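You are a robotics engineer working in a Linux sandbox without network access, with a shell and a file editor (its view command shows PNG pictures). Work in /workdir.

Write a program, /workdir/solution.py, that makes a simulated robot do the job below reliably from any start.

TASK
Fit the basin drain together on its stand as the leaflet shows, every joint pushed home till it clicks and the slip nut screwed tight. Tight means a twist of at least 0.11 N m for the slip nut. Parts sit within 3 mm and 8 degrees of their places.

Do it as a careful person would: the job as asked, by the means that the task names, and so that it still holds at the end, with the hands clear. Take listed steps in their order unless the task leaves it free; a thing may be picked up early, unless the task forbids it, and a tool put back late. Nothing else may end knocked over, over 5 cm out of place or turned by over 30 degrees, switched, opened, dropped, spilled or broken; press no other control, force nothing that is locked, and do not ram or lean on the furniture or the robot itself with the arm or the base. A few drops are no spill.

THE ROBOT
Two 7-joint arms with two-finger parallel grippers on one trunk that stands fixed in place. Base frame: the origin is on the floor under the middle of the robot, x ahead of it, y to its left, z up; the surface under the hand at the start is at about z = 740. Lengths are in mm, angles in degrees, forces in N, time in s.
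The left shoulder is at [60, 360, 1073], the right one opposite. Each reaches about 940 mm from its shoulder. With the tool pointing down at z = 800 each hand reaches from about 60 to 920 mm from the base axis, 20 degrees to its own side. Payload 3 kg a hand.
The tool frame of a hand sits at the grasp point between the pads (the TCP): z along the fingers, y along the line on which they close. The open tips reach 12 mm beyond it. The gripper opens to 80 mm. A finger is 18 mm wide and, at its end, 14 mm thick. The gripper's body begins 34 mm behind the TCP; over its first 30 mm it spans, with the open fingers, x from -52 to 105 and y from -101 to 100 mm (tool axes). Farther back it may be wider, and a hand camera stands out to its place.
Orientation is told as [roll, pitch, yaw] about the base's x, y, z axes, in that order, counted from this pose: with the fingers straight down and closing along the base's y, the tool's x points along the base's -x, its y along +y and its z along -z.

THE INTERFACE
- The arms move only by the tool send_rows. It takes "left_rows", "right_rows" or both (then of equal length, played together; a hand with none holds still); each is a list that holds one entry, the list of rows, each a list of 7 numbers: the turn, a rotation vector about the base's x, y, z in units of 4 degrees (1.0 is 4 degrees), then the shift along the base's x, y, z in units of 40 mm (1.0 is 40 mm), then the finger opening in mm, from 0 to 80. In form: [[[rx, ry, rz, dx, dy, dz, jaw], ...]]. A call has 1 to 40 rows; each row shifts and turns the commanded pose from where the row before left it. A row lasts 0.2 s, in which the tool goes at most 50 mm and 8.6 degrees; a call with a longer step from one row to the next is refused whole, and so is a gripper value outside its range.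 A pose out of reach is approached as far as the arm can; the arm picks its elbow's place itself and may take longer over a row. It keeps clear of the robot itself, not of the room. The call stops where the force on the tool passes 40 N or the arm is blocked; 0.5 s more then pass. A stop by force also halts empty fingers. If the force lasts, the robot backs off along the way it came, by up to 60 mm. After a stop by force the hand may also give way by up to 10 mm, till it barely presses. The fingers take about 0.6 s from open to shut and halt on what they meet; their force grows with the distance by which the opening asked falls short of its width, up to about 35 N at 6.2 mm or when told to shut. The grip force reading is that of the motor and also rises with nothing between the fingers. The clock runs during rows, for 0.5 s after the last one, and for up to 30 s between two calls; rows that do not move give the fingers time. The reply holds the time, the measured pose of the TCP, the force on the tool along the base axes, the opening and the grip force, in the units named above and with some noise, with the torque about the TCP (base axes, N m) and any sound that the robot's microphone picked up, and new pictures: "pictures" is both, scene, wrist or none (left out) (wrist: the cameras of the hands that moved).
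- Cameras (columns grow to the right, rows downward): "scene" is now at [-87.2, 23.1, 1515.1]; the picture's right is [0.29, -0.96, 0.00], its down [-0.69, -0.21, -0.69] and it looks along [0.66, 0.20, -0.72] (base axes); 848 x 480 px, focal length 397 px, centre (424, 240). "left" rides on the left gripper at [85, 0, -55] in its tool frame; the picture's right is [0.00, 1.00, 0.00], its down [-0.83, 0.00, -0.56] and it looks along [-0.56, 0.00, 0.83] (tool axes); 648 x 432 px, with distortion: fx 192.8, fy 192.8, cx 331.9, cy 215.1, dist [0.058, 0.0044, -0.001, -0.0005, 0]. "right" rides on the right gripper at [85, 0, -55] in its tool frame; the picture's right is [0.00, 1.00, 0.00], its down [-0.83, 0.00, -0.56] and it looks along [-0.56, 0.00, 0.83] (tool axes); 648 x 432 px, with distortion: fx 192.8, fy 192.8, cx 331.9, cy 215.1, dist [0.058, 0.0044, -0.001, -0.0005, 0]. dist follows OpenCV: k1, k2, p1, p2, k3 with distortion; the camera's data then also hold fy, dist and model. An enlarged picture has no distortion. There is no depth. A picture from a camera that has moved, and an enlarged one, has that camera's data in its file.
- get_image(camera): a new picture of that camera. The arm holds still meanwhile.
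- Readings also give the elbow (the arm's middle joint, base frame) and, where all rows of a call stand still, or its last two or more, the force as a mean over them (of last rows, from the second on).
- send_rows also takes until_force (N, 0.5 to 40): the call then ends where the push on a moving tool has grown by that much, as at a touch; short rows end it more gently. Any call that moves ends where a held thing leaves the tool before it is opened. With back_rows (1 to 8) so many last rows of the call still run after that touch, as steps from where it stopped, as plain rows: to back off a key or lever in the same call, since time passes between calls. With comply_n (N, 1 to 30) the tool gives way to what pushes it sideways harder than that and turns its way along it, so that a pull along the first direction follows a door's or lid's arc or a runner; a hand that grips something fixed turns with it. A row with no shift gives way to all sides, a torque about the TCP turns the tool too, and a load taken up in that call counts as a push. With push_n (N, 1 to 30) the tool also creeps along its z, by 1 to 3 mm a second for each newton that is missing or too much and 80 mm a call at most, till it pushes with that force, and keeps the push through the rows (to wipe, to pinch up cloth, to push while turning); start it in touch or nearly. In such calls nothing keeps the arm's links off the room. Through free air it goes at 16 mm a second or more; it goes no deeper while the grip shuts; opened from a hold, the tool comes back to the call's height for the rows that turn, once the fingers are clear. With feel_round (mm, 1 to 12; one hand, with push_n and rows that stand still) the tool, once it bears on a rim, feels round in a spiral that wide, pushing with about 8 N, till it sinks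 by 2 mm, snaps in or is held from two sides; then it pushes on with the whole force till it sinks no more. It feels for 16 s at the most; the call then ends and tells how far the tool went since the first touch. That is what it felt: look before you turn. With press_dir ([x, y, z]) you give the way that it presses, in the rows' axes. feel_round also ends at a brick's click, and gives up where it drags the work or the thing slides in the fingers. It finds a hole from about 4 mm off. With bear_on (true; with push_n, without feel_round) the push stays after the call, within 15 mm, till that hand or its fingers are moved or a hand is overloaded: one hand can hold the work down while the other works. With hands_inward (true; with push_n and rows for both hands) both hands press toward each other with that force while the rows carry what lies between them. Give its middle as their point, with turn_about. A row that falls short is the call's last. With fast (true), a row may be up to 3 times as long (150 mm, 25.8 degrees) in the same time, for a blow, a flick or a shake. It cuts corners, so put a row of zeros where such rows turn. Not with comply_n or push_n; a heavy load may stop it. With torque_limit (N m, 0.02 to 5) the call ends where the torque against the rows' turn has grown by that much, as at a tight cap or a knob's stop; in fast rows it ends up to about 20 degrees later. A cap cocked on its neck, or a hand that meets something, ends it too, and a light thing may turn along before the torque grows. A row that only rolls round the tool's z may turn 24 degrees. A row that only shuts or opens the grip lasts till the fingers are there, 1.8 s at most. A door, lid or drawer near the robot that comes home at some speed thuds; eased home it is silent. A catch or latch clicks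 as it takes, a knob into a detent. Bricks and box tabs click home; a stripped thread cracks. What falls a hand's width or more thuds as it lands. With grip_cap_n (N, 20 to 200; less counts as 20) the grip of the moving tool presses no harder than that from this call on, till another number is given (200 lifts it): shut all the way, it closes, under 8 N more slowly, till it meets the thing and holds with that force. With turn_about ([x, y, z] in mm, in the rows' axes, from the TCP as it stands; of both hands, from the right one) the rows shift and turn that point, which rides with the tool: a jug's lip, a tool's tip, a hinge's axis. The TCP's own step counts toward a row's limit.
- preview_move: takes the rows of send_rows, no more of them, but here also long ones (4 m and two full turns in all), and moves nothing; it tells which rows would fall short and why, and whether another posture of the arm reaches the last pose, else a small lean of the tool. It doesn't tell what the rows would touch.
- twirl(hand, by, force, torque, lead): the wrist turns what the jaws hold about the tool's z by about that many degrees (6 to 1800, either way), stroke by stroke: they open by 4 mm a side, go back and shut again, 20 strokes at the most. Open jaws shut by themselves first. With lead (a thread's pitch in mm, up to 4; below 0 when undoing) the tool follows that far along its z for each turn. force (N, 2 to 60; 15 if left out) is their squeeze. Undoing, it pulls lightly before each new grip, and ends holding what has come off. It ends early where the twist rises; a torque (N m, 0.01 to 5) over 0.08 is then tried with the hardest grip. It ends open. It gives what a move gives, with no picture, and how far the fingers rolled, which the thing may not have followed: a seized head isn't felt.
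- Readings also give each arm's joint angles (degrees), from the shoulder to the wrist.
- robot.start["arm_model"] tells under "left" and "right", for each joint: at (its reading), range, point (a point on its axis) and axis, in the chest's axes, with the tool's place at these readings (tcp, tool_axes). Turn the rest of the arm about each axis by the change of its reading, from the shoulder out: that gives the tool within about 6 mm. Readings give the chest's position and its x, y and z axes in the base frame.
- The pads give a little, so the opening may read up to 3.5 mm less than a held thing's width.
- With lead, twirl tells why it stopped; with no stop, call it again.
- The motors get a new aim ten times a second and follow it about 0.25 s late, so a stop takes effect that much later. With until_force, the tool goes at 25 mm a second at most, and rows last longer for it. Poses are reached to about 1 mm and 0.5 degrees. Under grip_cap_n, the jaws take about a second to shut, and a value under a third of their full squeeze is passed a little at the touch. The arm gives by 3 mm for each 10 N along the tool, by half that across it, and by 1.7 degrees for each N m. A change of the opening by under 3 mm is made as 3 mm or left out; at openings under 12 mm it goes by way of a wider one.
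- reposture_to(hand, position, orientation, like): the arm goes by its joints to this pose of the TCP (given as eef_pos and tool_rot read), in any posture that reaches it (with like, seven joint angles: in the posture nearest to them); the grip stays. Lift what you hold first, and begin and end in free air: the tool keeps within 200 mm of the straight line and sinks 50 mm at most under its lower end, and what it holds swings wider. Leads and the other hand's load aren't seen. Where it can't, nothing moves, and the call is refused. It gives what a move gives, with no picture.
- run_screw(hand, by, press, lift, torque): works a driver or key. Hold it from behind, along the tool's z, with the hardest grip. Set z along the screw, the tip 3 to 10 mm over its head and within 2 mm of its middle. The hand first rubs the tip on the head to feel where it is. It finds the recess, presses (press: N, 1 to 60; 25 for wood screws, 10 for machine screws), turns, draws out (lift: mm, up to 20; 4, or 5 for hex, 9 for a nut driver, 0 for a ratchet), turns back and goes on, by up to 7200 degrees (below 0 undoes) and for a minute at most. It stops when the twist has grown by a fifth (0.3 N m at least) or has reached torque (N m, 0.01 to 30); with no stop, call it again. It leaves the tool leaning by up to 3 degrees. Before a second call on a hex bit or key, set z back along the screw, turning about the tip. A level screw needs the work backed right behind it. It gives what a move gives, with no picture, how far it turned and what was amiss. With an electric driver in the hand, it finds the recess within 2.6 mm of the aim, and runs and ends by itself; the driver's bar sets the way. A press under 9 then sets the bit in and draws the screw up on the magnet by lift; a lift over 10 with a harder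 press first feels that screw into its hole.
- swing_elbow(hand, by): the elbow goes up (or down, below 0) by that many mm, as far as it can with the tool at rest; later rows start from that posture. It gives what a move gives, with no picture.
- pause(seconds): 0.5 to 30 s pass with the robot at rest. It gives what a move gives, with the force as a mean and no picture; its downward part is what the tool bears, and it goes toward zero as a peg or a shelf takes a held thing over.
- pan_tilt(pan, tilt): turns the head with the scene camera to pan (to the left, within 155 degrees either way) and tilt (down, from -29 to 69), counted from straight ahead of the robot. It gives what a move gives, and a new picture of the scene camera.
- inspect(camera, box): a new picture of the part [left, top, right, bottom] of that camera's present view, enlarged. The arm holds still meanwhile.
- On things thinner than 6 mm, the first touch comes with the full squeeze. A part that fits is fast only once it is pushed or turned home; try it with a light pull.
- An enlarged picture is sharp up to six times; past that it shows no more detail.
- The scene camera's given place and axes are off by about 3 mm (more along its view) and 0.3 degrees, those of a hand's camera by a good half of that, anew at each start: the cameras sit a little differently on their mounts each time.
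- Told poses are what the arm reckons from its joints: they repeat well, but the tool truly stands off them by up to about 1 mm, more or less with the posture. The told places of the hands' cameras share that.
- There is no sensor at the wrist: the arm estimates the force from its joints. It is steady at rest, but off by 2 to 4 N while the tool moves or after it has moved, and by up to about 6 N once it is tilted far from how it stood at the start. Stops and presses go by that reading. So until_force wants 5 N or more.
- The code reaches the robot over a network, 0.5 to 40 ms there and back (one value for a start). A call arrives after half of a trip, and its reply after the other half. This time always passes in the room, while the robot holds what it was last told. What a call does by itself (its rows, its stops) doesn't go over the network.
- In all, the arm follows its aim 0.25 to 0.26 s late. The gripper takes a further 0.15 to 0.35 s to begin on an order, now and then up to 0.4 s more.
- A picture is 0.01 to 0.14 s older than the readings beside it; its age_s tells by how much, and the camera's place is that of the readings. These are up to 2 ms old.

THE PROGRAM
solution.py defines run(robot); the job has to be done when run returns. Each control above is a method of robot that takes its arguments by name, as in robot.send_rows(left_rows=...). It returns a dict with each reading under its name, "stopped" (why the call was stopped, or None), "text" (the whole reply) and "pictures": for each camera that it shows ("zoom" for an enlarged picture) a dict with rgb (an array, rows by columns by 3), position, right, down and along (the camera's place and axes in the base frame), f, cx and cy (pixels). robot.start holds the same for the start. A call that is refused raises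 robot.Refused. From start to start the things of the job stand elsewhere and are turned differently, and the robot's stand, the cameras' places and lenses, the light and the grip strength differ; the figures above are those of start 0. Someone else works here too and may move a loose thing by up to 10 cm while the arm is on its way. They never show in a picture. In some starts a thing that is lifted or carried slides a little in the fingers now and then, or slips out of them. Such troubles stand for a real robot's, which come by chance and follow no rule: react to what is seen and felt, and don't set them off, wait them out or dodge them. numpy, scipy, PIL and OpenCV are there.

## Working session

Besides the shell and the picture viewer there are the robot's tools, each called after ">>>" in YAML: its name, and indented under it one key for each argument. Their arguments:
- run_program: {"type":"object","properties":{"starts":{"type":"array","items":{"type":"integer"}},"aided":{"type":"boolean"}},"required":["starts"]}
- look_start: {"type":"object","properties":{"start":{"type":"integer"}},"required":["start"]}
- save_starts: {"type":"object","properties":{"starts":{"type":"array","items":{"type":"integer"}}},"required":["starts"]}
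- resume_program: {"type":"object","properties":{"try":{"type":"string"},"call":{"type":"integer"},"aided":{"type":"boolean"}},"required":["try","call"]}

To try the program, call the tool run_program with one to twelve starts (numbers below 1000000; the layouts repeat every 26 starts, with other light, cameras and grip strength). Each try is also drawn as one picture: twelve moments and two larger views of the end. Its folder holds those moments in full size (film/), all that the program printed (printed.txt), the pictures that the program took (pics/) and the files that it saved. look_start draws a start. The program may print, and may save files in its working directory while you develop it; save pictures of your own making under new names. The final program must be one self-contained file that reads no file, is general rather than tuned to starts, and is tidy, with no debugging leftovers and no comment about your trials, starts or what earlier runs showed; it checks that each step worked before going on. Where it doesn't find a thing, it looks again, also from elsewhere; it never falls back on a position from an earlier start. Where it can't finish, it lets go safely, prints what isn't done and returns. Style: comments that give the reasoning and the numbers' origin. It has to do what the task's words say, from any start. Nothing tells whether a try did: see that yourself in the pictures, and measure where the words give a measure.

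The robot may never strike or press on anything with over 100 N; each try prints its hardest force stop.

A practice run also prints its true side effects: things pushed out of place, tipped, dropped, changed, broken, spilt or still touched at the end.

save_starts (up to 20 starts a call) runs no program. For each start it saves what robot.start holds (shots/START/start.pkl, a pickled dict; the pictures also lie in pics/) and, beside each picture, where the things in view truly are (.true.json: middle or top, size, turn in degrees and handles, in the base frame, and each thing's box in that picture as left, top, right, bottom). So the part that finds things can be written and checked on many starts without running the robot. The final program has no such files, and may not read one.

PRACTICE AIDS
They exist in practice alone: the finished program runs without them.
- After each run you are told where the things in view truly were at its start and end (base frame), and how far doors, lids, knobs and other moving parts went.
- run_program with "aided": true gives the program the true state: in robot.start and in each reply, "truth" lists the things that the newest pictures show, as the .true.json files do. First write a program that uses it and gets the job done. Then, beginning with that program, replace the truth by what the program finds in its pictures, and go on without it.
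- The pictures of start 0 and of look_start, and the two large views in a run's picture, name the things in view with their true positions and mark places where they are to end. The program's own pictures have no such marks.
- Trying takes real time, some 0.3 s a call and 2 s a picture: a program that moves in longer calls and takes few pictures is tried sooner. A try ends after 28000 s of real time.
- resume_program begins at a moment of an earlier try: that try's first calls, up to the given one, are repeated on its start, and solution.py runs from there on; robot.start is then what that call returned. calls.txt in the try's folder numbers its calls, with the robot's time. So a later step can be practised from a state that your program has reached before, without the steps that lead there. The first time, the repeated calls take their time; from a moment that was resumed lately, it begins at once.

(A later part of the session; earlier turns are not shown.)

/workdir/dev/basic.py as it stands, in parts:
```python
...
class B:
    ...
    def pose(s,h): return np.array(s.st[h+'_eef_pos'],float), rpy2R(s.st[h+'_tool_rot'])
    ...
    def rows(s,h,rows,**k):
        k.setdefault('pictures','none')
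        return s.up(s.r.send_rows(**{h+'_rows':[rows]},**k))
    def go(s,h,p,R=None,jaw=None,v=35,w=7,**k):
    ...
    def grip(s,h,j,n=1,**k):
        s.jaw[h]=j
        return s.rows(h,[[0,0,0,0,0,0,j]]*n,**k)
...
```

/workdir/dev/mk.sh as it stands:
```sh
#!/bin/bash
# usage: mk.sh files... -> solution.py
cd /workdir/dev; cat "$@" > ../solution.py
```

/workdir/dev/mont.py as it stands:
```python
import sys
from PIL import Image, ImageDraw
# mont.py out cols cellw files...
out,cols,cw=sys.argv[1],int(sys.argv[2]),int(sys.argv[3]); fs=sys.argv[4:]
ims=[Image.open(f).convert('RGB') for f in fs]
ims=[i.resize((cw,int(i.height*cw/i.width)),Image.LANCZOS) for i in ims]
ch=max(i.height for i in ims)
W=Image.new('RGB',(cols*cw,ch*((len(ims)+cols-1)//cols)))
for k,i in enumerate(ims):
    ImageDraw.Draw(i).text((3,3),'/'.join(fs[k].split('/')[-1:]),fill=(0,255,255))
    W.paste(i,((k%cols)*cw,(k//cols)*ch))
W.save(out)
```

View /workdir/dev/m.png

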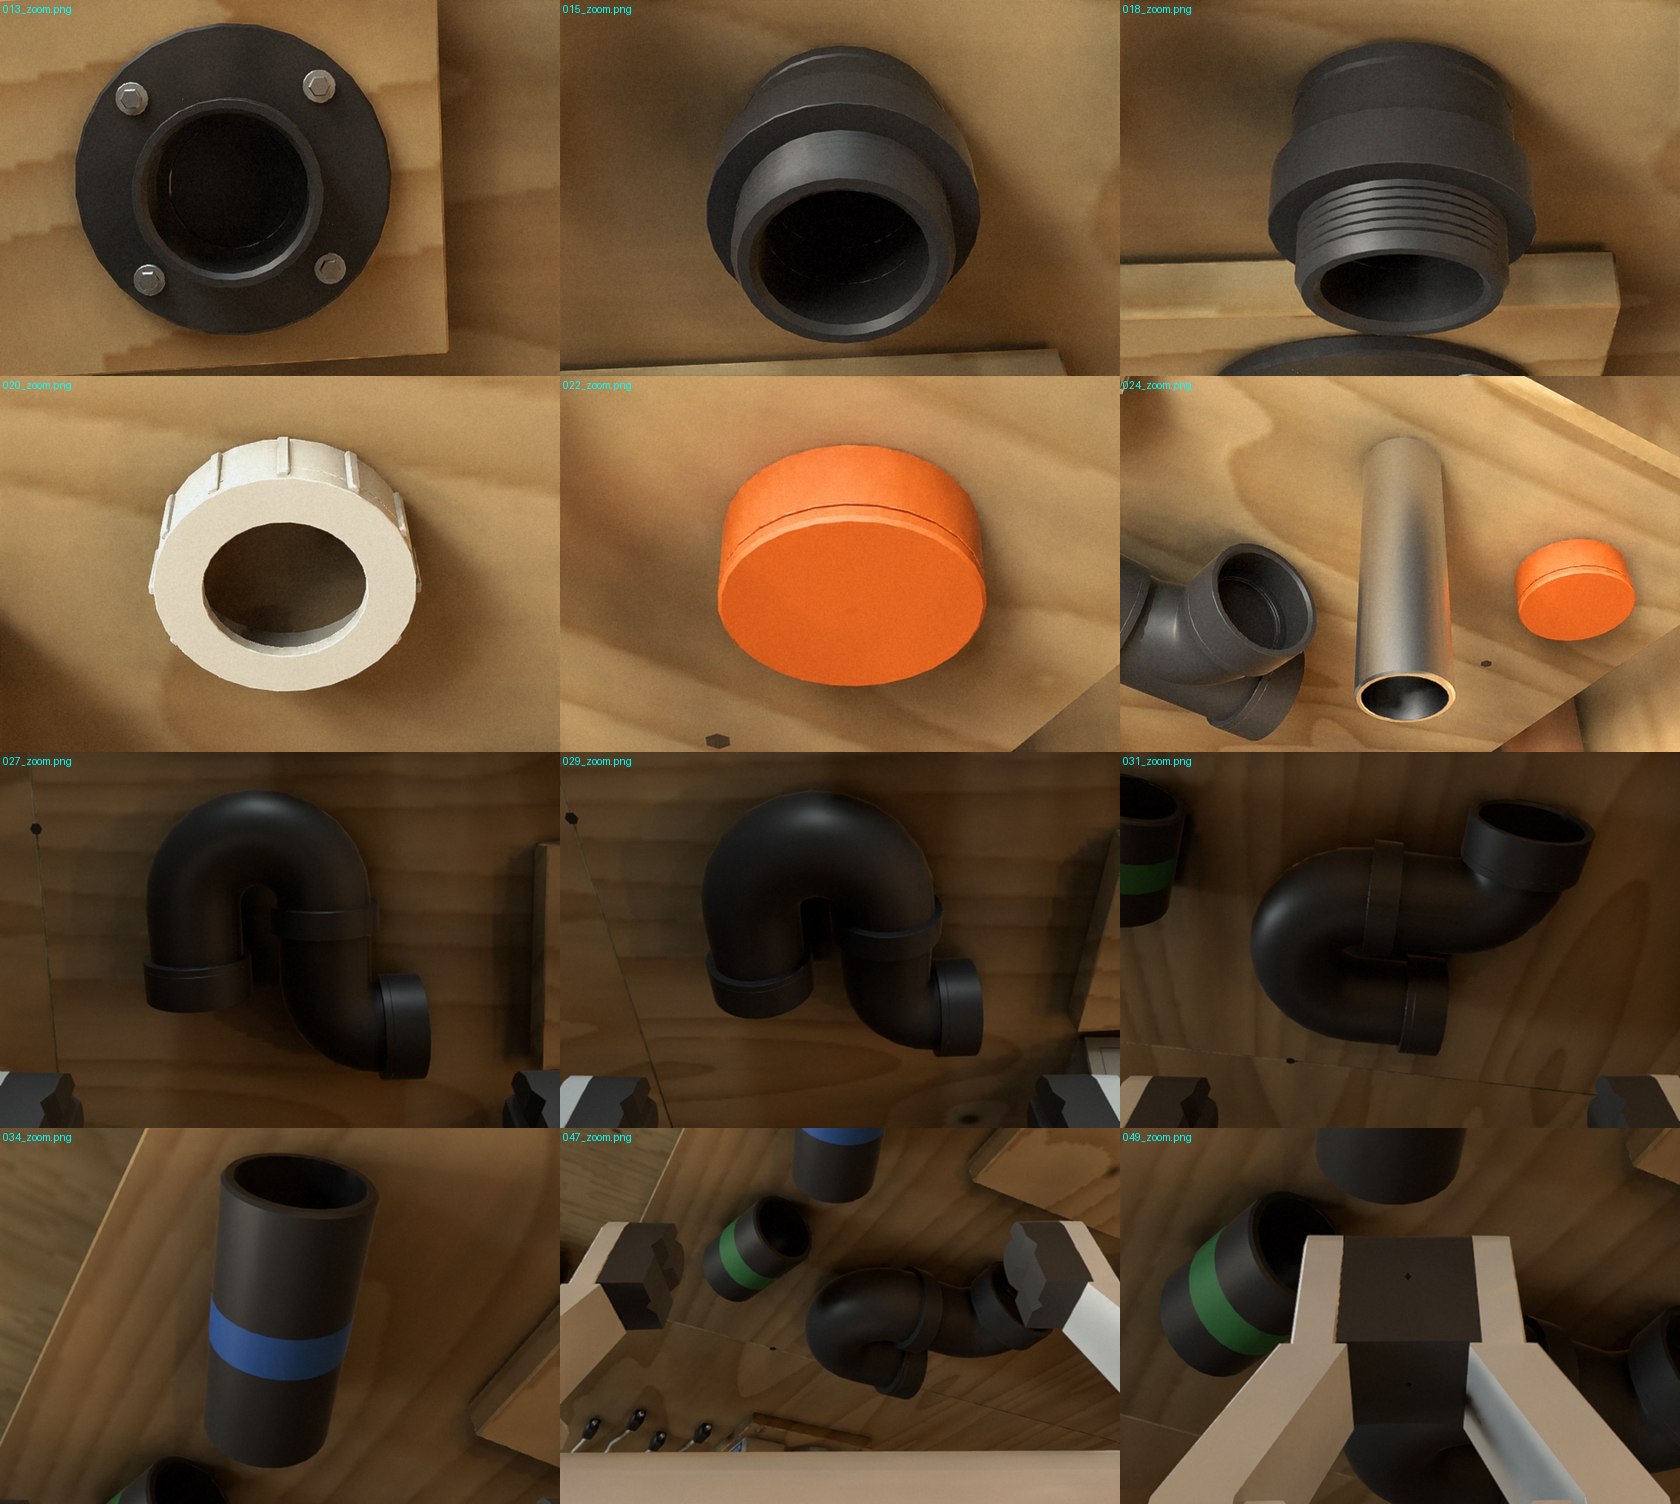

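```bash
cd /workdir; cat > dev/geo0.py <<'E'
# dev-only: parametric models + contour + generic fit, for measuring the parts
import numpy as np, cv2, json
from scipy.spatial.transform import Rotation as Rot
from scipy.optimize import least_squares
X,Y,Z=np.eye(3)
def perp(a):
    u=np.cross(a,X if abs(a[0])<.9 else Y); u/=np.linalg.norm(u); return u,np.cross(a,u)
class Shape:
    def __init__(s): s.tubes=[]; s.bends=[]; s.rings=[]; s.limbs=[]
    def tube(s,o,a,z0,z1,r,ri=0,ends=(1,1),bore=(0,0),n=8):
        o=np.array(o,float); a=np.array(a,float); s.tubes.append((o,a,z0,z1,r,ri))
        for z,e,b in zip((z0,z1),ends,bore):
            if e: s.rings.append((o+a*z,a,r))
            if b: s.rings.append((o+a*z,a,ri))
        for z in z0+(z1-z0)*(np.arange(n)+.5)/n: s.limbs.append((o+a*z,a,r))
        return s
    def bend(s,c,u,v,R,ang,r,n=16):
        c,u,v=[np.array(k,float) for k in(c,u,v)]; s.bends.append((c,u,v,R,np.radians(ang),r))
        for t in np.radians(ang)*(np.arange(n)+.5)/n: s.limbs.append((c+R*(np.cos(t)*u+np.sin(t)*v),-np.sin(t)*u+np.cos(t)*v,r))
        return s
    def sdf(s,P):
        d=np.full(P.shape[:-1],1e9)
        for o,a,z0,z1,r,ri in s.tubes:
            q=P-o; z=q@a; rho=np.sqrt(np.maximum((q*q).sum(-1)-z*z,0))
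            e=np.maximum(np.maximum(z0-z,z-z1),rho-r)
            if ri: e=np.maximum(e,ri-rho)
            d=np.minimum(d,e)
        for c,u,v,R,ang,r in s.bends:
            q=P-c; x=q@u; y=q@v; h=q@np.cross(u,v)
            e=np.hypot(np.hypot(x,y)-R,h)-r
            e=np.maximum(e,np.maximum(-y,y*np.cos(ang)-x*np.sin(ang)))
            d=np.minimum(d,e)
        return d
    def contour(s,c):
        P=[];T=[]
        th=np.arange(40)*2*np.pi/40
        for o,a,r in s.rings:
            u,v=perp(a); n=np.outer(np.cos(th),u)+np.outer(np.sin(th),v); P.append(o+r*n); T.append(np.cross(a,n))
        for o,a,r in s.limbs:
            w=c-o; wp=w-(w@a)*a; L=np.linalg.norm(wp); e1=wp/L; e2=np.cross(a,e1); k=min(r/L,1)
            for sg in(1,-1):
                n=k*e1+sg*np.sqrt(1-k*k)*e2; p=o+r*n; t=np.cross(n,c-p); P.append([p]); T.append([t/np.linalg.norm(t)])
        return np.vstack(P),np.vstack(T)
    def visible(s,P,c):
        d=c-P; d/=np.linalg.norm(d,axis=1)[:,None]
        st=np.r_[0,.7,np.arange(1.5,170,1.5)]
        return s.sdf(P[:,None]+d[:,None]*st[None,:,None]).min(1)>-.15
class Cam:
    def __init__(s,path):
        j=json.load(open(path+'.json')); s.p=np.array(j['position']); s.R=np.array([j['right'],j['down'],j['along']]).T
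        u,_,vt=np.linalg.svd(s.R); s.R=u@vt
        s.f,s.cx,s.cy=j['f'],j['cx'],j['cy']; s.img=cv2.imread(path+'.png')[:,:,::-1].copy()
        s.L=cv2.GaussianBlur(np.sqrt(s.img.astype(np.float32)+2),(0,0),.8)
    def proj(s,P,dp=np.zeros(3)):
        q=(P-(s.p+s.R@dp))@s.R; return np.stack([s.cx-.5+s.f*q[...,0]/q[...,2],s.cy-.5+s.f*q[...,1]/q[...,2]],-1)
def fit(build,p0,cams,free,wins=(4,3,2,1.5,1,.7,.7),out=None,prior={}):
    # build(p)->(shape,R,t); p has 'c0','c1','c2' = camera offset
    p=dict(p0)
    def pts(p,cam):
        sh,R,t=build(p); dp=np.array([p.get('c0',0),p.get('c1',0),p.get('c2',0)])
        c=R.T@(cam.p+cam.R@dp-t); P,T=sh.contour(c); Pw=P@R.T+t
        return sh,c,P,cam.proj(Pw,dp),cam.proj(Pw+.1*T@R.T,dp),cam.f/((Pw-cam.p)@cam.R[:,2])
    for w in wins:
        obs=[]
        for cam in cams:
            sh,c,P,u,u2,sc=pts(p,cam); vis=sh.visible(P,c)&(u[:,0]>3)&(u[:,1]>3)&(u[:,0]<cam.img.shape[1]-3)&(u[:,1]<cam.img.shape[0]-3)
            t=u2-u; t/=np.linalg.norm(t,axis=1)[:,None]+1e-9; n=np.c_[t[:,1],-t[:,0]]
            W=w*sc.mean()+1; ss=np.arange(-W,W+.01,.25); G=(u[:,None]+n[:,None]*ss[None,:,None]).astype(np.float32)
            pr=cv2.remap(cam.L,G[...,0],G[...,1],cv2.INTER_LINEAR,borderMode=cv2.BORDER_REPLICATE)
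            g=np.linalg.norm(pr[:,4:]-pr[:,:-4],axis=2); ss=ss[2:-2]; k=(g*np.exp(-.5*(ss/W)**2)).argmax(1); gm=g.max(1)
            obs.append((u+n*ss[k][:,None],n,vis*np.minimum(gm/.5,1)*(k>0)*(k<len(ss)-1),sc))
        def res(x):
            q=dict(p); q.update(zip(free,x))
            r=[((pts(q,cam)[3]-e)*n).sum(1)*wt/sc for cam,(e,n,wt,sc) in zip(cams,obs)]
            r.append([(q[k]-p0[k])/prior.get(k,20) for k in free])
            return np.concatenate(r)
        r=least_squares(res,[p[k] for k in free],loss='cauchy',f_scale=w/4,max_nfev=6,diff_step=None)
        p.update(zip(free,r.x))
    rr=r.fun[r.fun!=0]
    if out:
        ims=[]
        for cam in cams:
            sh,c,P,u,u2,sc=pts(p,cam); im=(255*(cam.img/255.)**.6).astype(np.uint8)
            for a in u[sh.visible(P,c)]: cv2.circle(im,(int(round(a[0])),int(round(a[1]))),1,(0,255,0),-1)
            ims.append(im)
        cv2.imwrite(out,np.hstack(ims)[:,:,::-1])
    print({k:round(float(p[k]),2) for k in free},'med',np.median(np.abs(rr)).round(3))
    return p
def Rz(a): return Rot.from_euler('z',a,degrees=True).as_matrix()
def Rx(a): return Rot.from_euler('x',a,degrees=True).as_matrix()
def Ry(a): return Rot.from_euler('y',a,degrees=True).as_matrix()
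E
cat > dev/g1.py <<'E'
from geo0 import *
D='/workdir/runs/005_start2/pics/'
C=lambda *n:[Cam(D+'%03d_zoom'%k) for k in n]
def tee(p):
    s=Shape(); H=p['H']; h=p['h']; r=p['r']; R=p['R']
    s.tube([0,0,0],Z,-H,-H+h,R,p['ri'],bore=(1,0)).tube([0,0,0],Z,H-h,H,R,p['ri'],bore=(0,1)).tube([0,0,0],Z,-H+h,H-h,r,ends=(0,0))
    s.tube([0,0,p['zb']],X,p['xb']-h,p['xb'],R,p['ri'],bore=(0,1))
    s.bend([p['xb']-h,0,p['zb']-p['Rb']],Z,-X,p['Rb'],90,p['rb'])
    Rm=Rz(p['yaw'])@Rx(p['side']); return s,Rm,np.array([p['x'],p['y'],p['z']])
p0=dict(H=55,h=22,r=24.5,rb=24.5,R=28.5,ri=24.5,zb=10,xb=61.5,Rb=38,yaw=165,side=90,x=700+16.5*.966,y=478-16.5*.259,z=768.4,c0=0,c1=0,c2=0)
p=fit(tee,p0,C(3,6,8),['x','y','yaw','zb'],wins=(6,4,3))
p=fit(tee,p,C(3,6,8),[k for k in p0 if k not in('side',)],wins=(2,1.5,1,.7,.7),out='o1.png')
def trap(p):
    s=Shape(); h=p['h']; r=p['r']; R=p['R']; a=p['a']; b=p['b']; Ru=p['Ru']; zu=p['zu']
    s.tube([0,0,0],X,0,h,R,p['ri'],bore=(1,0))
    s.bend([a-b,0,-b],Z,X,b,90,r)
    s.tube([0,0,0],X,h,a-b,r,ends=(0,0),n=1)
    s.tube([a,0,0],Z,zu,-b,r,ends=(0,0))
    s.tube([a,0,0],Z,p['u0'],p['u1'],p['Rc'],n=3)
    s.bend([a+Ru,0,zu],-X,-Z,Ru,180,r,n=30)
    s.tube([a+2*Ru,0,0],Z,zu,p['zi']-h,r,ends=(0,0))
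    s.tube([a+2*Ru,0,0],Z,p['zi']-h,p['zi'],R,p['ri'],bore=(0,1))
    Rm=Rz(p['yaw'])@Rx(p['side']); return s,Rm,np.array([p['x'],p['y'],p['z']])
p0=dict(h=22,r=24.5,R=28.5,ri=24.5,a=58,b=35,Ru=36,zu=-57,u0=-62,u1=-48,Rc=28,zi=-10,yaw=-88,side=90,x=746+44.5,y=-133+79,z=768.4,c0=0,c1=0,c2=0)
p0['side']=-90
p=fit(trap,p0,C(27,29,31),['x','y','yaw'],wins=(6,4),out='o2.png')
p=fit(trap,p,C(27,29,31),[k for k in p0 if k not in('side',)],wins=(5,4,3,2,1.5,1,.7,.7),out='o2.png')
cv2.imwrite('m.png',np.vstack([cv2.imread('o1.png'),cv2.imread('o2.png')]))
E
cd dev; time python3 g1.py
```

```text
{'x': 715.6, 'y': 474.1, 'yaw': 165.83, 'zb': 7.74} med 0.743
{'H': 67.52, 'h': 26.87, 'r': 31.21, 'rb': 29.57, 'R': 34.74, 'ri': 31.68, 'zb': 8.81, 'xb': 76.22, 'Rb': 48.46, 'yaw': 165.55, 'x': 719.18, 'y': 471.91, 'z': 769.72, 'c0': -0.88, 'c1': -0.47, 'c2': -55.95} med 0.109
{'x': 793.25, 'y': -56.18, 'yaw': -93.22} med 1.073
{'h': 22.17, 'r': 25.01, 'R': 29.18, 'ri': 24.24, 'a': 50.64, 'b': 29.36, 'Ru': 35.03, 'zu': -72.41, 'u0': -71.7, 'u1': -57.33, 'Rc': 28.98, 'zi': -22.81, 'yaw': -87.51, 'x': 793.92, 'y': -56.03, 'z': 768.9, 'c0': 0.28, 'c1': 0.65, 'c2': -9.17} med 0.171
real	0m24.739s
user	0m30.294s
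sys	0m0.156s
```

View /workdir/dev/m.png

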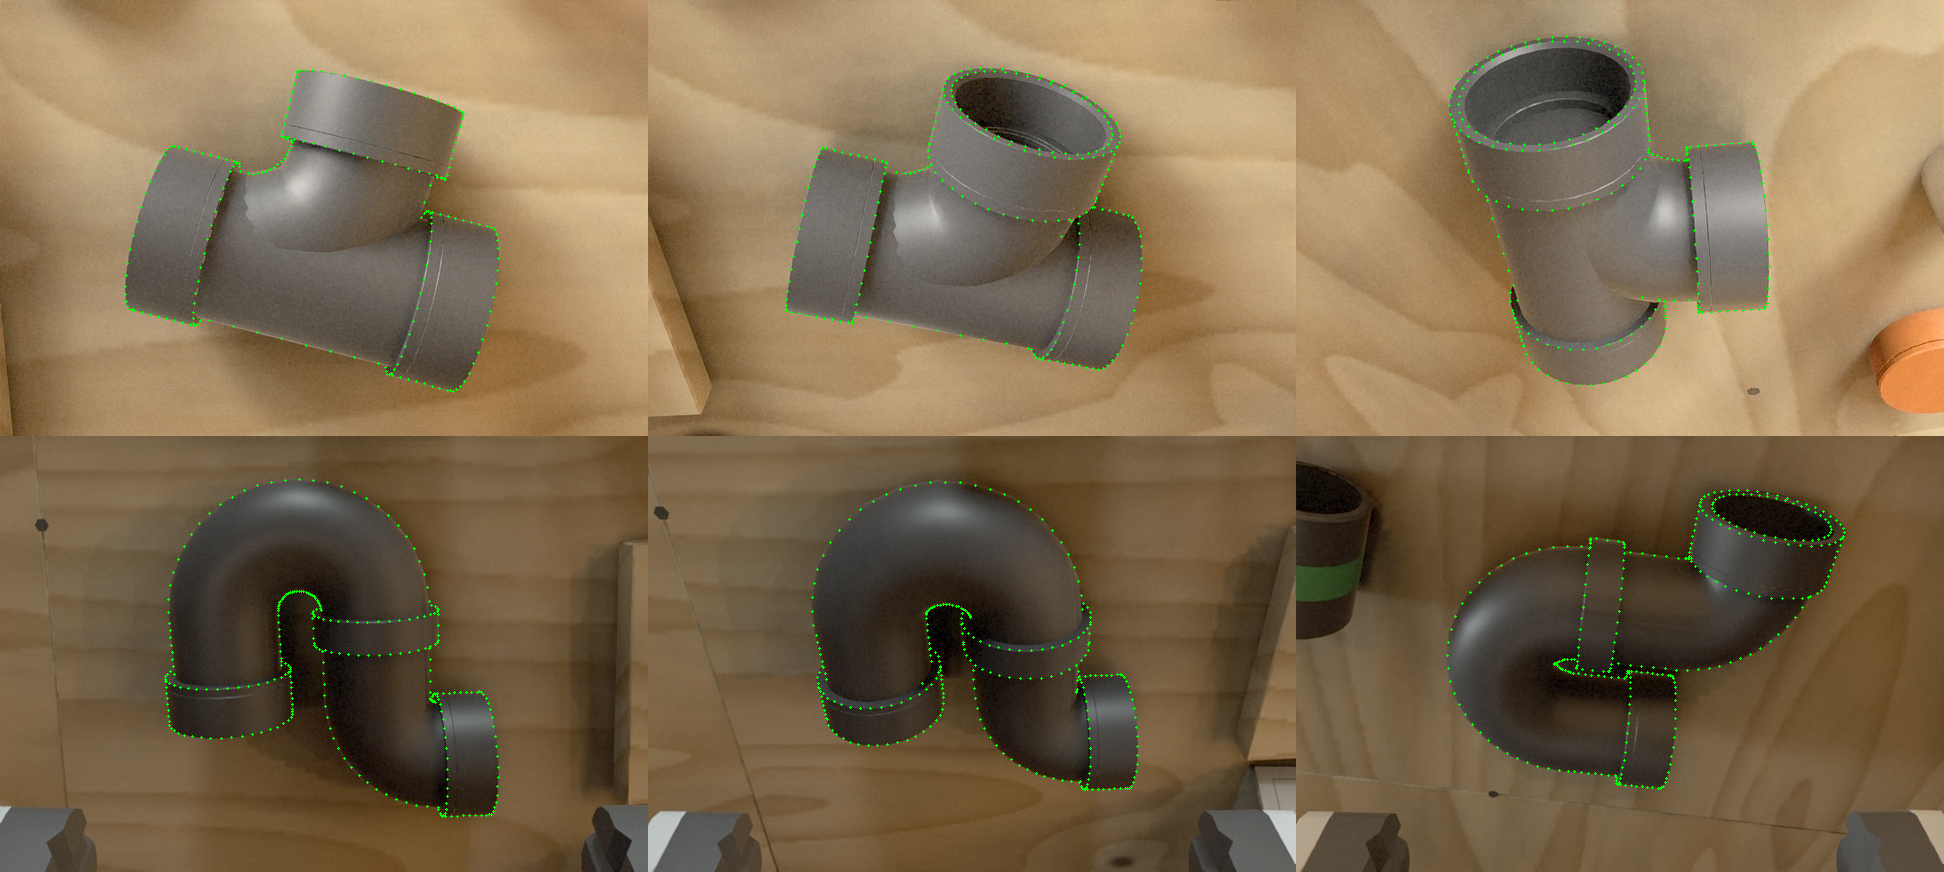

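```bash
cd /workdir/dev; cat > g2.py <<'E'
from geo0 import *
exec(open('g1.py').read().split("p0=dict(H")[0])
src=open('g1.py').read(); exec(src[src.index('def trap'):src.index('p0=dict(h=22')])
p0=dict(H=55,h=22,r=25,rb=24.5,R=28.3,ri=24.5,zb=7.2,xb=62,Rb=39,yaw=165.6,side=90,x=715.6,y=474.1,z=768.3,c0=0,c1=0,c2=0)
p=fit(tee,p0,C(3,6,8),[k for k in p0 if k not in('side','H')],wins=(2,1.5,1,.7,.5),prior=dict(c0=3,c1=3,c2=3))
cl={k:p[k] for k in('c0','c1','c2')}
p0={'h': 21.7, 'r': 24.5, 'R': 28.5, 'ri': 24.24, 'a': 49.5, 'b': 28.7, 'Ru': 34.2, 'zu': -70.7, 'u0': -70, 'u1': -56, 'Rc': 28.3, 'zi': -22.3, 'yaw': -87.51, 'x': 793, 'y': -57, 'z': 768.4, 'c0': 0, 'c1': 0, 'c2':0,'side':-90}
p=fit(trap,p0,C(27,29,31),[k for k in p0 if k not in('side','c2')],wins=(2,1.5,1,.7,.5),prior=dict(c0=3,c1=3))
def flange(p):
    s=Shape(); s.tube([0,0,0],Z,p['zb'],p['zb']+p['t'],p['Rd'],n=1).tube([0,0,0],Z,p['zb']+p['t'],p['zt'],p['R'],p['ri'],bore=(0,1),n=4)
    for k in range(4):
        a=np.radians(45+90*k); s.tube([p['rb']*np.cos(a),p['rb']*np.sin(a),0],Z,p['zb']+p['t'],p['zb']+p['t']+1,p['rw'],ends=(0,1),n=1)
    return s,Rz(p['yaw']),np.array([p['x'],p['y'],740])
p0=dict(zb=18,t=5,Rd=49,zt=47,R=28.3,ri=24.5,rb=40,rw=5,yaw=3,x=745,y=300,**cl)
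p=fit(flange,p0,C(11,13),['x','y'],wins=(8,6,4,3))
p=fit(flange,p,C(11,13),[k for k in p0 if k[0]!='c'],wins=(3,2,1.5,1,.7,.5),out='o1.png')
def adapter(p):
    s=Shape(); s.tube([0,0,0],Z,0,p['z1'],p['r1'],ends=(1,0)).tube([0,0,0],Z,p['z1'],p['z2'],p['r2']).tube([0,0,0],Z,p['z2'],p['z3'],p['r3'],p['ri'],ends=(0,1),bore=(0,1))
    return s,np.eye(3),np.array([p['x'],p['y'],p['z']])
p0=dict(z1=19,z2=31,z3=46,r1=24,r2=27.5,r3=21,ri=16.5,x=612,y=296,z=740,**cl)
p=fit(adapter,p0,C(15,18),[k for k in p0 if k[0]!='c' and k!='z3'],wins=(3,2,1.5,1,.7,.5),out='o2.png')
def ring(p):
    s=Shape(); s.tube([0,0,0],Z,0,p['H'],p['R'],p['ri'],bore=(0,p['ri']>0)); return s,np.eye(3),np.array([p['x'],p['y'],740])
fit(ring,dict(H=16,R=25.5,ri=16.5,x=590,y=386,**cl),C(20),['H','R','ri','x','y'],wins=(3,2,1,.7),out='o3.png')
fit(ring,dict(H=20,R=27.5,ri=0,x=604,y=630,**cl),C(22),['H','R','x','y'],wins=(3,2,1,.7))
fit(ring,dict(H=110,R=16,ri=14,x=582,y=522,**cl),C(24),['H','R','ri','x','y'],wins=(3,2,1,.7))
def pipe(p):
    s=Shape(); s.tube([0,0,0],Z,-p['H'],p['H'],p['R'],p['ri'],bore=(1,1)).tube([0,0,0],Z,-p['b'],p['b'],p['R']+.05,n=1); return s,Rz(p['yaw'])@Rx(90),np.array([p['x'],p['y'],764.1])
fit(pipe,dict(H=50,R=24,ri=20,b=8,x=597,y=23,yaw=22),C(34),['H','R','ri','b','x','y','yaw'],wins=(3,2,1,.7),out='o4.png')
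im=np.vstack([np.hstack([cv2.imread('o1.png'),cv2.imread('o3.png')]),np.hstack([cv2.imread('o2.png'),cv2.imread('o4.png')])])
cv2.imwrite('m.png',cv2.resize(im,None,fx=.8,fy=.8,interpolation=cv2.INTER_AREA))
E
time python3 g2.py
```

```text
{'h': 21.91, 'r': 25.57, 'rb': 24.1, 'R': 28.33, 'ri': 25.74, 'zb': 7.21, 'xb': 62.11, 'Rb': 39.37, 'yaw': 165.56, 'x': 715.68, 'y': 472.96, 'z': 769.63, 'c0': -0.95, 'c1': -0.28, 'c2': 2.38} med 0.115
{'h': 21.53, 'r': 24.12, 'R': 28.18, 'ri': 25.14, 'a': 49.22, 'b': 28.65, 'Ru': 33.73, 'zu': -69.87, 'u0': -69.21, 'u1': -55.33, 'Rc': 27.8, 'zi': -22.08, 'yaw': -87.54, 'x': 792.35, 'y': -58.38, 'z': 770.19, 'c0': 0.3, 'c1': 1.39} med 0.145
{'x': 744.0, 'y': 295.02} med 0.935
{'zb': 19.41, 't': 3.21, 'Rd': 48.24, 'zt': 47.1, 'R': 28.44, 'ri': 23.85, 'rb': 40.83, 'rw': 5.57, 'yaw': 2.21, 'x': 743.74, 'y': 294.36} med 0.107
{'z1': 21.01, 'z2': 33.6, 'r1': 22.85, 'r2': 27.27, 'r3': 21.39, 'ri': 16.22, 'x': 611.62, 'y': 295.52, 'z': 740.12} med 0.086
{'H': 15.6, 'R': 26.8, 'ri': 16.66, 'x': 590.5, 'y': 385.62} med 0.085
{'H': 19.21, 'R': 27.68, 'x': 604.53, 'y': 631.35} med 0.048
{'H': 110.22, 'R': 15.95, 'ri': 13.72, 'x': 582.51, 'y': 523.09} med 0.151
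{'H': 49.67, 'R': 23.86, 'ri': 20.04, 'b': 8.09, 'x': 595.82, 'y': 22.43, 'yaw': 23.26} med 0.136
real	0m18.409s
user	0m22.562s
sys	0m0.095s
```

View /workdir/dev/m.png

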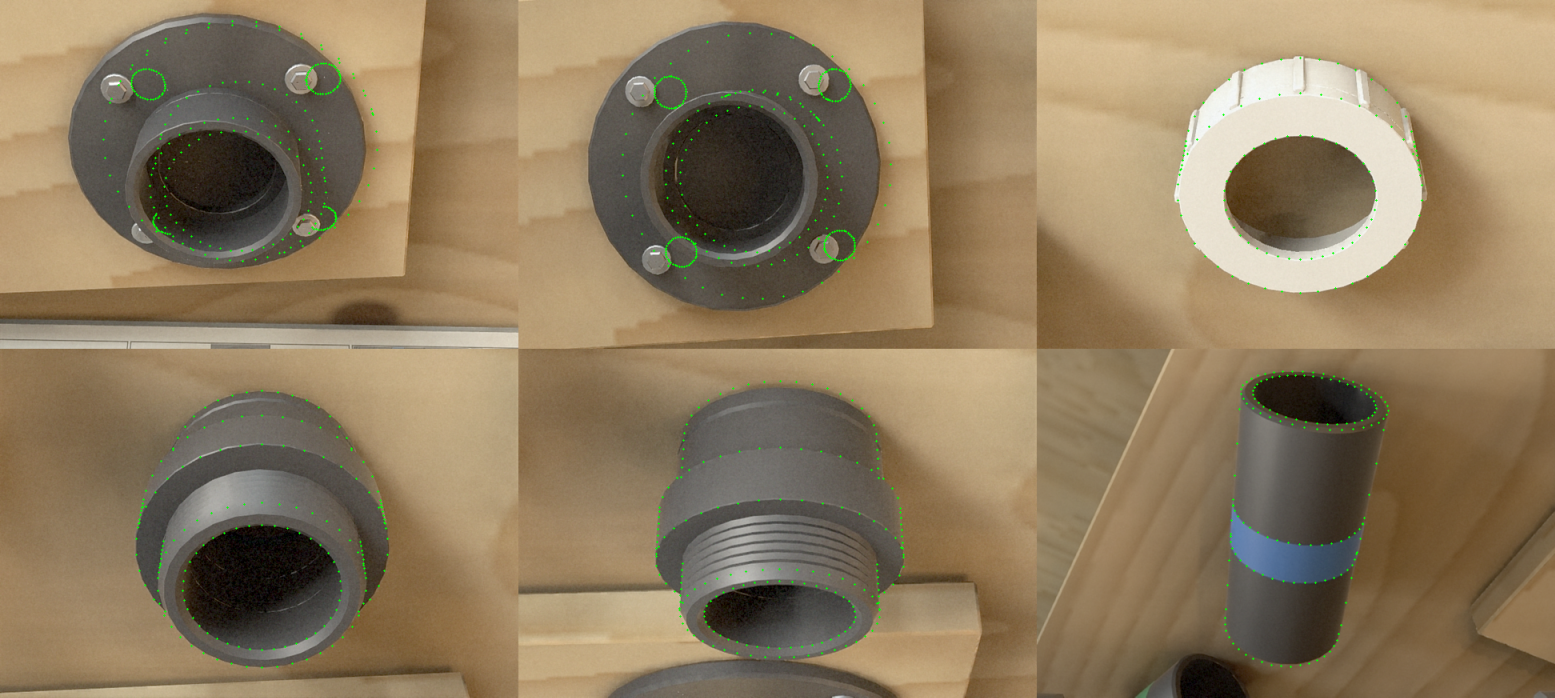

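```bash
cd /workdir/dev; cat > g3.py <<'E'
from geo0 import *
D='/workdir/runs/005_start2/pics/'
C=lambda *n:[Cam(D+'%03d_zoom'%k) for k in n]
src=open('g2.py').read(); exec(src[src.index('def flange'):src.index('p0=dict(zb=18')])
cl={'c0': -0.95, 'c1': -0.28, 'c2': 2.38}
p0=dict(zb=18,t=5,Rd=50,zt=47,R=28.3,ri=24.5,rb=41,rw=5,yaw=3,x=745,y=286,**cl)
p=fit(flange,p0,C(11,13),['x','y'],wins=(8,6,4,3))
p=fit(flange,p,C(11,13),[k for k in p0 if k[0]!='c' and k!='zt'],wins=(3,2,1.5,1,.7,.5),out='m.png')
# board corners
for k,uv in((11,(437,671-376)),(13,(448,352))):
    c=C(k)[0]; u=np.array(uv)*648/560; d=c.R@[(u[0]-c.cx)/c.f,(u[1]-c.cy)/c.f,1]; o=c.p+c.R@[-.95,-.28,2.38]
    for z in(758,760): print(Rz(-3)@(o+d*(z-o[2])/d[2]-[p['x'],p['y'],740]))
E
python3 g3.py
```

```text
{'x': 743.9, 'y': 286.56} med 1.036
{'zb': 21.52, 't': 4.87, 'Rd': 51.62, 'R': 28.57, 'ri': 24.24, 'rb': 42.49, 'rw': 5.26, 'yaw': 3.58, 'x': 743.78, 'y': 286.48} med 0.079
[63.93181777 70.76227647 18.        ]
[62.0861041  70.29947288 20.        ]
[64.35380058 70.66598729 18.        ]
[63.55119913 70.22941776 20.        ]
```

View /workdir/dev/m.png

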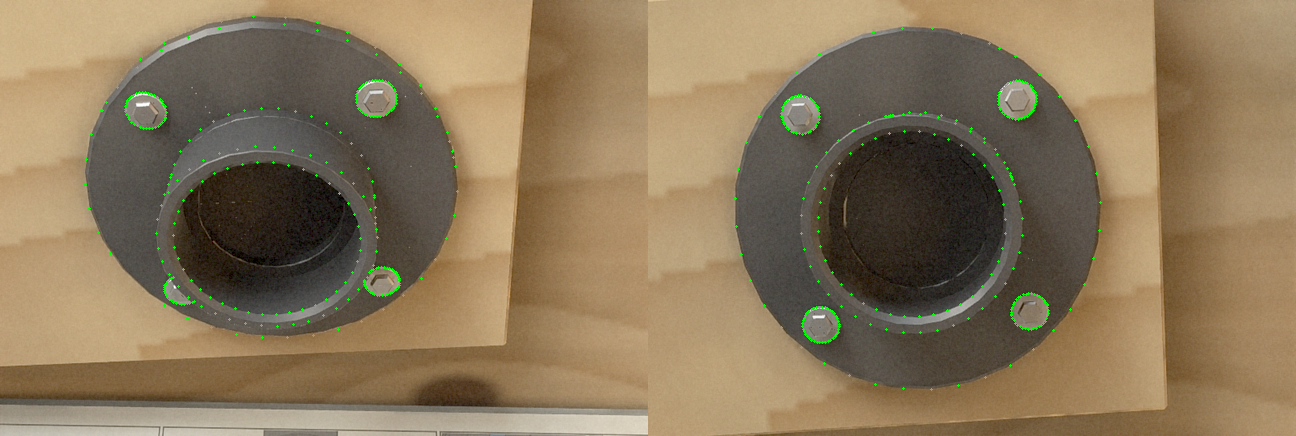

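```bash
cd /workdir
cat > dev/x2.py <<'E'
def run(robot):
    b=B(robot); T=lambda:{t['name']:t for t in b.st['truth']}
    def tr(*n):
        t=T()
        for k in n:
            if k in t: print('    ',k,t[k]['centre'],t[k]['yaw'],t[k]['tilt'])
    def extra(r):
        known=('t:','left_','right_','chest','head','left joints','right joints')
        print('    >>',[l for l in r['text'].split('\n') if not l.startswith(known)])
    def sh(h,r,tag=''):
        st=b.st; print(tag,'t',st['t'],'p',st[h+'_eef_pos'],'rot',st[h+'_tool_rot'],'F',st[h+'_ft_force'],'M',st[h+'_moment'],'w',st[h+'_grip_width'],st[h+'_grip_force'],'STOP',st['stopped']); extra(r)
    t=T(); h='left'
    c=np.array(t['medium drain pipe']['centre']); s=t['drain stand']; ya=np.radians(s['yaw'])
    fl=np.array(s['centre'])-102.5*np.array([np.cos(ya),np.sin(ya),0]); fl[2]=787
    b.go(h,c+[0,0,120],[0,0,0]); b.go(h,c+[0,0,20]); sh(h,b.grip(h,0),'grip'); tr('medium drain pipe')
    b.go(h,c+[0,0,100]); sh(h,b.go(h,fl+[0,0,58+30]),'above'); tr('medium drain pipe','drain stand')
    robot.inspect(camera='left',box=[200,150,460,400])
    for off in (5,3,2):
        b.go(h,fl+[off,0,58+5])
        sh(h,b.rows(h,[[0,0,0,0,0,-2/40,0]]*12,until_force=6),'off %s'%off); tr('medium drain pipe','drain stand')
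        p,R=b.pose(h); b.go(h,p+[0,0,25])
    b.go(h,fl+[0,0,58+3],[0,0,0])
    for k in range(16):
        r=b.rows(h,[[0,0,0,0,0,-2/40,0]]); sh(h,r,'step'); tr('medium drain pipe','drain stand')
        if r['stopped']: break
    sh(h,b.grip(h,80),'open'); p,R=b.pose(h); b.go(h,p+[0,0,60],pictures='both'); tr('medium drain pipe','drain stand')
E
dev/mk.sh basic.py x2.py
```

```text
(no output)
```

>>> run_program:
  starts: [9]
  aided: true

```text
start 9: the program ran to its end; ended at 30 s after 31 calls; force stops 1, the hardest at 43 N; side effects: none; picture: runs/006_start9/film.png
truly, at the start (base frame, mm): drain stand middle [741.0, 183.0, 763.0], turned -93.0 degrees; chrome tailpiece middle [667.0, 410.0, 795.0], turned 30.0 degrees; medium drain pipe middle [600.0, 392.0, 778.0], turned -75.0 degrees; sanitary tee middle [837.0, 448.0, 768.0], turned 53.0 degrees; long drain pipe middle [598.0, 20.0, 764.0], turned 44.0 degrees; drain trap middle [712.0, -146.0, 769.0], turned -177.0 degrees; trap adapter middle [612.0, 262.0, 763.0], turned -121.0 degrees; slip nut middle [661.0, 497.0, 748.0], turned -6.0 degrees; short drain pipe middle [588.0, 169.0, 764.0], turned -102.0 degrees; test cap middle [693.0, 589.0, 750.0], turned 10.0 degrees
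truly, at the end (base frame, mm): drain stand middle [741.0, 183.0, 763.0], turned -93.0 degrees; chrome tailpiece middle [667.0, 410.0, 795.0], turned 30.0 degrees; medium drain pipe middle [746.0, 285.0, 808.0], turned -69.0 degrees; sanitary tee middle [837.0, 448.0, 768.0], turned 53.0 degrees; long drain pipe middle [598.0, 20.0, 764.0], turned 44.0 degrees; drain trap middle [712.0, -146.0, 769.0], turned -177.0 degrees; trap adapter middle [612.0, 262.0, 763.0], turned -121.0 degrees; slip nut middle [661.0, 497.0, 748.0], turned -6.0 degrees; short drain pipe middle [588.0, 169.0, 764.0], turned -102.0 degrees; test cap middle [693.0, 589.0, 750.0], turned 10.0 degrees; leaflet middle [1048.0, 122.0, 873.0], turned -98.0 degrees; pipe cement can middle [1110.0, 520.0, 789.0], turned -80.0 degrees
83.0, 763.0] -93.0 0
step t 22.1 p [746.1, 284.9, 842.7] rot [0.1, 0.1, 0.0] F [-6.6, 0.5, 13.8] M [0.11, -0.08, -0.12] w 46.5 41.3 STOP None
    >> []
     medium drain pipe [747.0, 285.0, 823.0] -75.0 0
     drain stand [741.0, 183.0, 763.0] -93.0 0
step t 22.9 p [746.1, 284.9, 842.7] rot [0.1, 0.0, 0.0] F [-9.1, 1.2, 16.6] M [0.15, -0.04, -0.11] w 46.5 41.2 STOP None
    >> []
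     medium drain pipe [747.0, 285.0, 823.0] -75.0 0
     drain stand [741.0, 183.0, 763.0] -93.0 0
step t 23.6 p [746.1, 284.9, 842.7] rot [0.1, 0.0, 0.0] F [-11.9, 1.1, 22.5] M [0.34, -0.01, -0.01] w 46.5 41.1 STOP None
    >> []
     medium drain pipe [747.0, 285.0, 823.0] -75.0 0
     drain stand [741.0, 183.0, 763.0] -93.0 0
step t 24.3 p [746.0, 284.9, 842.6] rot [0.1, -0.1, 0.0] F [-14.1, 1.9, 26.5] M [0.25, 0.01, 0.03] w 46.5 41.1 STOP None
    >> []
     medium drain pipe [747.0, 285.0, 823.0] -75.0 0
     drain stand [741.0, 183.0, 763.0] -93.0 0
step t 25.1 p [745.8, 284.9, 842.5] rot [0.1, -0.3, 0.0] F [-12.6, 2.1, 26.0] M [0.22, -0.09, 0.03] w 46.5 41.0 STOP None
    >> []
     medium drain pipe [746.0, 285.0, 823.0] -75.0 0
     drain stand [741.0, 183.0, 763.0] -93.0 0
step t 25.8 p [746.0, 284.9, 842.6] rot [0.1, -0.1, 0.0] F [-16.5, 1.8, 31.1] M [0.15, 0.01, -0.03] w 46.5 41.5 STOP None
    >> []
     medium drain pipe [747.0, 285.0, 823.0] -75.0 0
     drain stand [741.0, 183.0, 763.0] -93.0 0
step t 26.5 p [746.0, 285.1, 842.2] rot [0.0, -0.4, 0.0] F [-17.2, 2.7, 33.6] M [-0.05, -0.13, -0.05] w 46.5 40.7 STOP None
    >> []
     medium drain pipe [746.0, 285.0, 823.0] -75.0 0
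     drain stand [741.0, 183.0, 763.0] -93.0 0
step t 27.3 p [746.6, 285.1, 841.9] rot [0.1, -0.2, 0.0] F [-3.7, 0.9, 5.3] M [-0.06, -0.19, -0.15] w 46.5 40.9 STOP stopped in row 1 (left hand): the force on the tool passed its limit at 43 N (the readings are from after the stop); the commanded pose is now the measured one
    >> ['stops so far: 1, the hardest at 43 N', 'stopped in row 1 (left hand): the force on the tool passed its limit at 43 N (the readings are from after the stop); the commanded pose is now the measured one']
     medium drain pipe [747.0, 285.0, 823.0] -75.0 1
     drain stand [741.0, 183.0, 763.0] -93.0 0
open t 28.8 p [746.5, 285.1, 841.9] rot [0.0, -0.3, 0.0] F [0.0, 0.8, 1.4] M [-0.04, -0.31, -0.12] w 79.5 0.0 STOP None
    >> ['stops so far: 1, the hardest at 43 N']
     medium drain pipe [746.0, 285.0, 808.0] -69.0 0
     drain stand [741.0, 183.0, 763.0] -93.0 0
```

```bash
cd /workdir; grep -v "stand\|>> \[\]" runs/006_start9/printed.txt | head -36 | cut -c1-260; ls runs/006_start9/pics
```

```text
grip t 4.5 p [599.4, 392.5, 797.4] rot [0.0, 0.0, 0.0] F [0.5, -0.3, 0.5] M [0.33, -0.17, -0.1] w 46.5 40.9 STOP None
     medium drain pipe [600.0, 393.0, 778.0] -75.0 0
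above t 7.4 p [746.9, 285.9, 875.0] rot [0.0, 0.0, 0.0] F [-0.6, 0.9, 0.4] M [0.1, 0.12, -0.21] w 46.5 41.0 STOP None
     medium drain pipe [747.0, 286.0, 855.0] -75.0 0
off 5 t 9.7 p [752.0, 285.7, 844.6] rot [0.0, -0.1, 0.0] F [-0.5, -0.3, 1.9] M [0.17, -0.04, -0.04] w 46.5 41.4 STOP stopped in row 5 (left hand): the force on the tool changed by as much as was asked; the commanded pose now lies on the row's line, as far alon
    >> ["stopped in row 5 (left hand): the force on the tool changed by as much as was asked; the commanded pose now lies on the row's line, as far along as the tool got"]
     medium drain pipe [752.0, 286.0, 825.0] -75.0 0
off 3 t 13.0 p [750.3, 286.1, 844.7] rot [0.0, 0.0, 0.0] F [-0.1, 0.1, 0.5] M [0.0, 0.01, -0.06] w 46.5 40.9 STOP stopped in row 7 (left hand): the force on the tool changed by as much as was asked; the commanded pose now lies on the row's line, as far along a
    >> ["stopped in row 7 (left hand): the force on the tool changed by as much as was asked; the commanded pose now lies on the row's line, as far along as the tool got"]
     medium drain pipe [751.0, 286.0, 825.0] -75.0 0
off 2 t 16.2 p [748.2, 285.5, 844.5] rot [0.0, 0.0, 0.0] F [1.0, 0.4, -0.4] M [0.06, 0.18, -0.11] w 46.5 40.8 STOP stopped in row 6 (left hand): the force on the tool changed by as much as was asked; the commanded pose now lies on the row's line, as far along 
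    >> ["stopped in row 6 (left hand): the force on the tool changed by as much as was asked; the commanded pose now lies on the row's line, as far along as the tool got"]
     medium drain pipe [749.0, 286.0, 825.0] -75.0 0
step t 18.5 p [746.6, 285.4, 845.7] rot [0.0, 0.0, 0.0] F [0.8, -0.2, 1.1] M [0.08, -0.05, -0.14] w 46.5 41.1 STOP None
     medium drain pipe [747.0, 285.0, 826.0] -75.0 0
step t 19.3 p [746.6, 285.5, 843.5] rot [0.0, 0.0, 0.0] F [0.8, -0.3, 1.4] M [0.15, -0.19, -0.13] w 46.5 40.8 STOP None
     medium drain pipe [747.0, 285.0, 824.0] -75.0 0
step t 20.0 p [746.6, 285.4, 843.1] rot [0.0, 0.0, 0.0] F [-0.5, -0.1, 3.8] M [0.11, -0.16, -0.09] w 46.5 41.0 STOP None
     medium drain pipe [747.0, 285.0, 824.0] -75.0 0
step t 20.7 p [746.2, 285.1, 843.0] rot [0.1, -0.1, 0.0] F [-1.8, 0.0, 6.2] M [0.14, -0.15, -0.08] w 46.5 41.1 STOP None
     medium drain pipe [747.0, 285.0, 823.0] -75.0 0
step t 21.4 p [746.0, 284.9, 842.7] rot [0.1, -0.1, 0.0] F [-4.0, 0.2, 9.8] M [0.15, -0.13, -0.06] w 46.5 40.7 STOP None
     medium drain pipe [747.0, 285.0, 823.0] -75.0 0
step t 22.1 p [746.1, 284.9, 842.7] rot [0.1, 0.1, 0.0] F [-6.6, 0.5, 13.8] M [0.11, -0.08, -0.12] w 46.5 41.3 STOP None
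     medium drain pipe [747.0, 285.0, 823.0] -75.0 0
step t 22.9 p [746.1, 284.9, 842.7] rot [0.1, 0.0, 0.0] F [-9.1, 1.2, 16.6] M [0.15, -0.04, -0.11] w 46.5 41.2 STOP None
     medium drain pipe [747.0, 285.0, 823.0] -75.0 0
step t 23.6 p [746.1, 284.9, 842.7] rot [0.1, 0.0, 0.0] F [-11.9, 1.1, 22.5] M [0.34, -0.01, -0.01] w 46.5 41.1 STOP None
     medium drain pipe [747.0, 285.0, 823.0] -75.0 0
step t 24.3 p [746.0, 284.9, 842.6] rot [0.1, -0.1, 0.0] F [-14.1, 1.9, 26.5] M [0.25, 0.01, 0.03] w 46.5 41.1 STOP None
     medium drain pipe [747.0, 285.0, 823.0] -75.0 0
step t 25.1 p [745.8, 284.9, 842.5] rot [0.1, -0.3, 0.0] F [-12.6, 2.1, 26.0] M [0.22, -0.09, 0.03] w 46.5 41.0 STOP None
     medium drain pipe [746.0, 285.0, 823.0] -75.0 0
step t 25.8 p [746.0, 284.9, 842.6] rot [0.1, -0.1, 0.0] F [-16.5, 1.8, 31.1] M [0.15, 0.01, -0.03] w 46.5 41.5 STOP None
     medium drain pipe [747.0, 285.0, 823.0] -75.0 0
step t 26.5 p [746.0, 285.1, 842.2] rot [0.0, -0.4, 0.0] F [-17.2, 2.7, 33.6] M [-0.05, -0.13, -0.05] w 46.5 40.7 STOP None
000_left.json
000_left.png
000_right.json
000_right.png
000_scene.json
000_scene.png
007_zoom.json
007_zoom.png
036_left.json
036_left.png
036_scene.json
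036_scene.png
```

```bash
cd /workdir; head -12 runs/006_start9/calls.txt
cat >> dev/basic.py <<'E'
    def T(s): return {t['name']:t for t in s.st['truth']}
    def tr(s,*n):
        t=s.T(); print('      ',' | '.join('%s %s %s %s'%(k,t[k]['centre'],t[k]['yaw'],t[k]['tilt']) for k in t if any(x in k for x in n)))
    def sh(s,h,r,tag=''):
        st=s.st; known=('t:','left_','right_','chest','head','left joints','right joints','stops so far')
        print(tag,'t',st['t'],'p',st[h+'_eef_pos'],st[h+'_tool_rot'],'F',st[h+'_ft_force'],'M',st[h+'_moment'],'w',st[h+'_grip_width'],st[h+'_grip_force'],[l for l in r['text'].split('\n') if not l.startswith(known)])
E
cat > dev/x3.py <<'E'
def run(robot):
    b=B(robot); h='left'; b.jaw[h]=0
    fl=np.array([746.4,285.4,787]); 
    b.go(h,fl+[2,1,58+2]); b.tr('medium','stand')
    r=b.rows(h,[[0,0,0,0,0,0,0]]*5,push_n=8,feel_round=4); b.sh(h,r,'feel'); b.tr('medium','stand'); print(list(r))
    r=b.rows(h,[[0,0,0,0,0,0,0]]*8,push_n=8); b.sh(h,r,'push8'); b.tr('medium','stand')
    for f in (12,16,20,25,30):
        r=b.rows(h,[[0,0,0,0,0,0,0]]*6,push_n=f); b.sh(h,r,'push%d'%f); b.tr('medium','stand')
    r=b.rows(h,[[0,0,0,0,0,1/40,0]]*3); b.sh(h,r,'pull'); b.tr('medium','stand')
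    r=b.rows(h,[[0,0,0,0,0,1/40,0]]*3); b.sh(h,r,'pull'); b.tr('medium','stand')
    r=b.rows(h,[[0,0,1,0,0,0,0]]*2); b.sh(h,r,'turn'); b.tr('medium','stand')
    b.sh(h,b.grip(h,80),'open'); p,R=b.pose(h); b.go(h,p+[0,0,60]); b.tr('medium','stand')
E
dev/mk.sh basic.py x3.py
```

```text
1 1.7 s send_rows
2 2.9 s send_rows
3 4.5 s send_rows
4 5.7 s send_rows
5 7.4 s send_rows
6 7.4 s inspect
7 8.1 s send_rows
8 9.7 s send_rows
9 10.4 s send_rows
10 11.2 s send_rows
11 13.0 s send_rows
12 13.7 s send_rows
```

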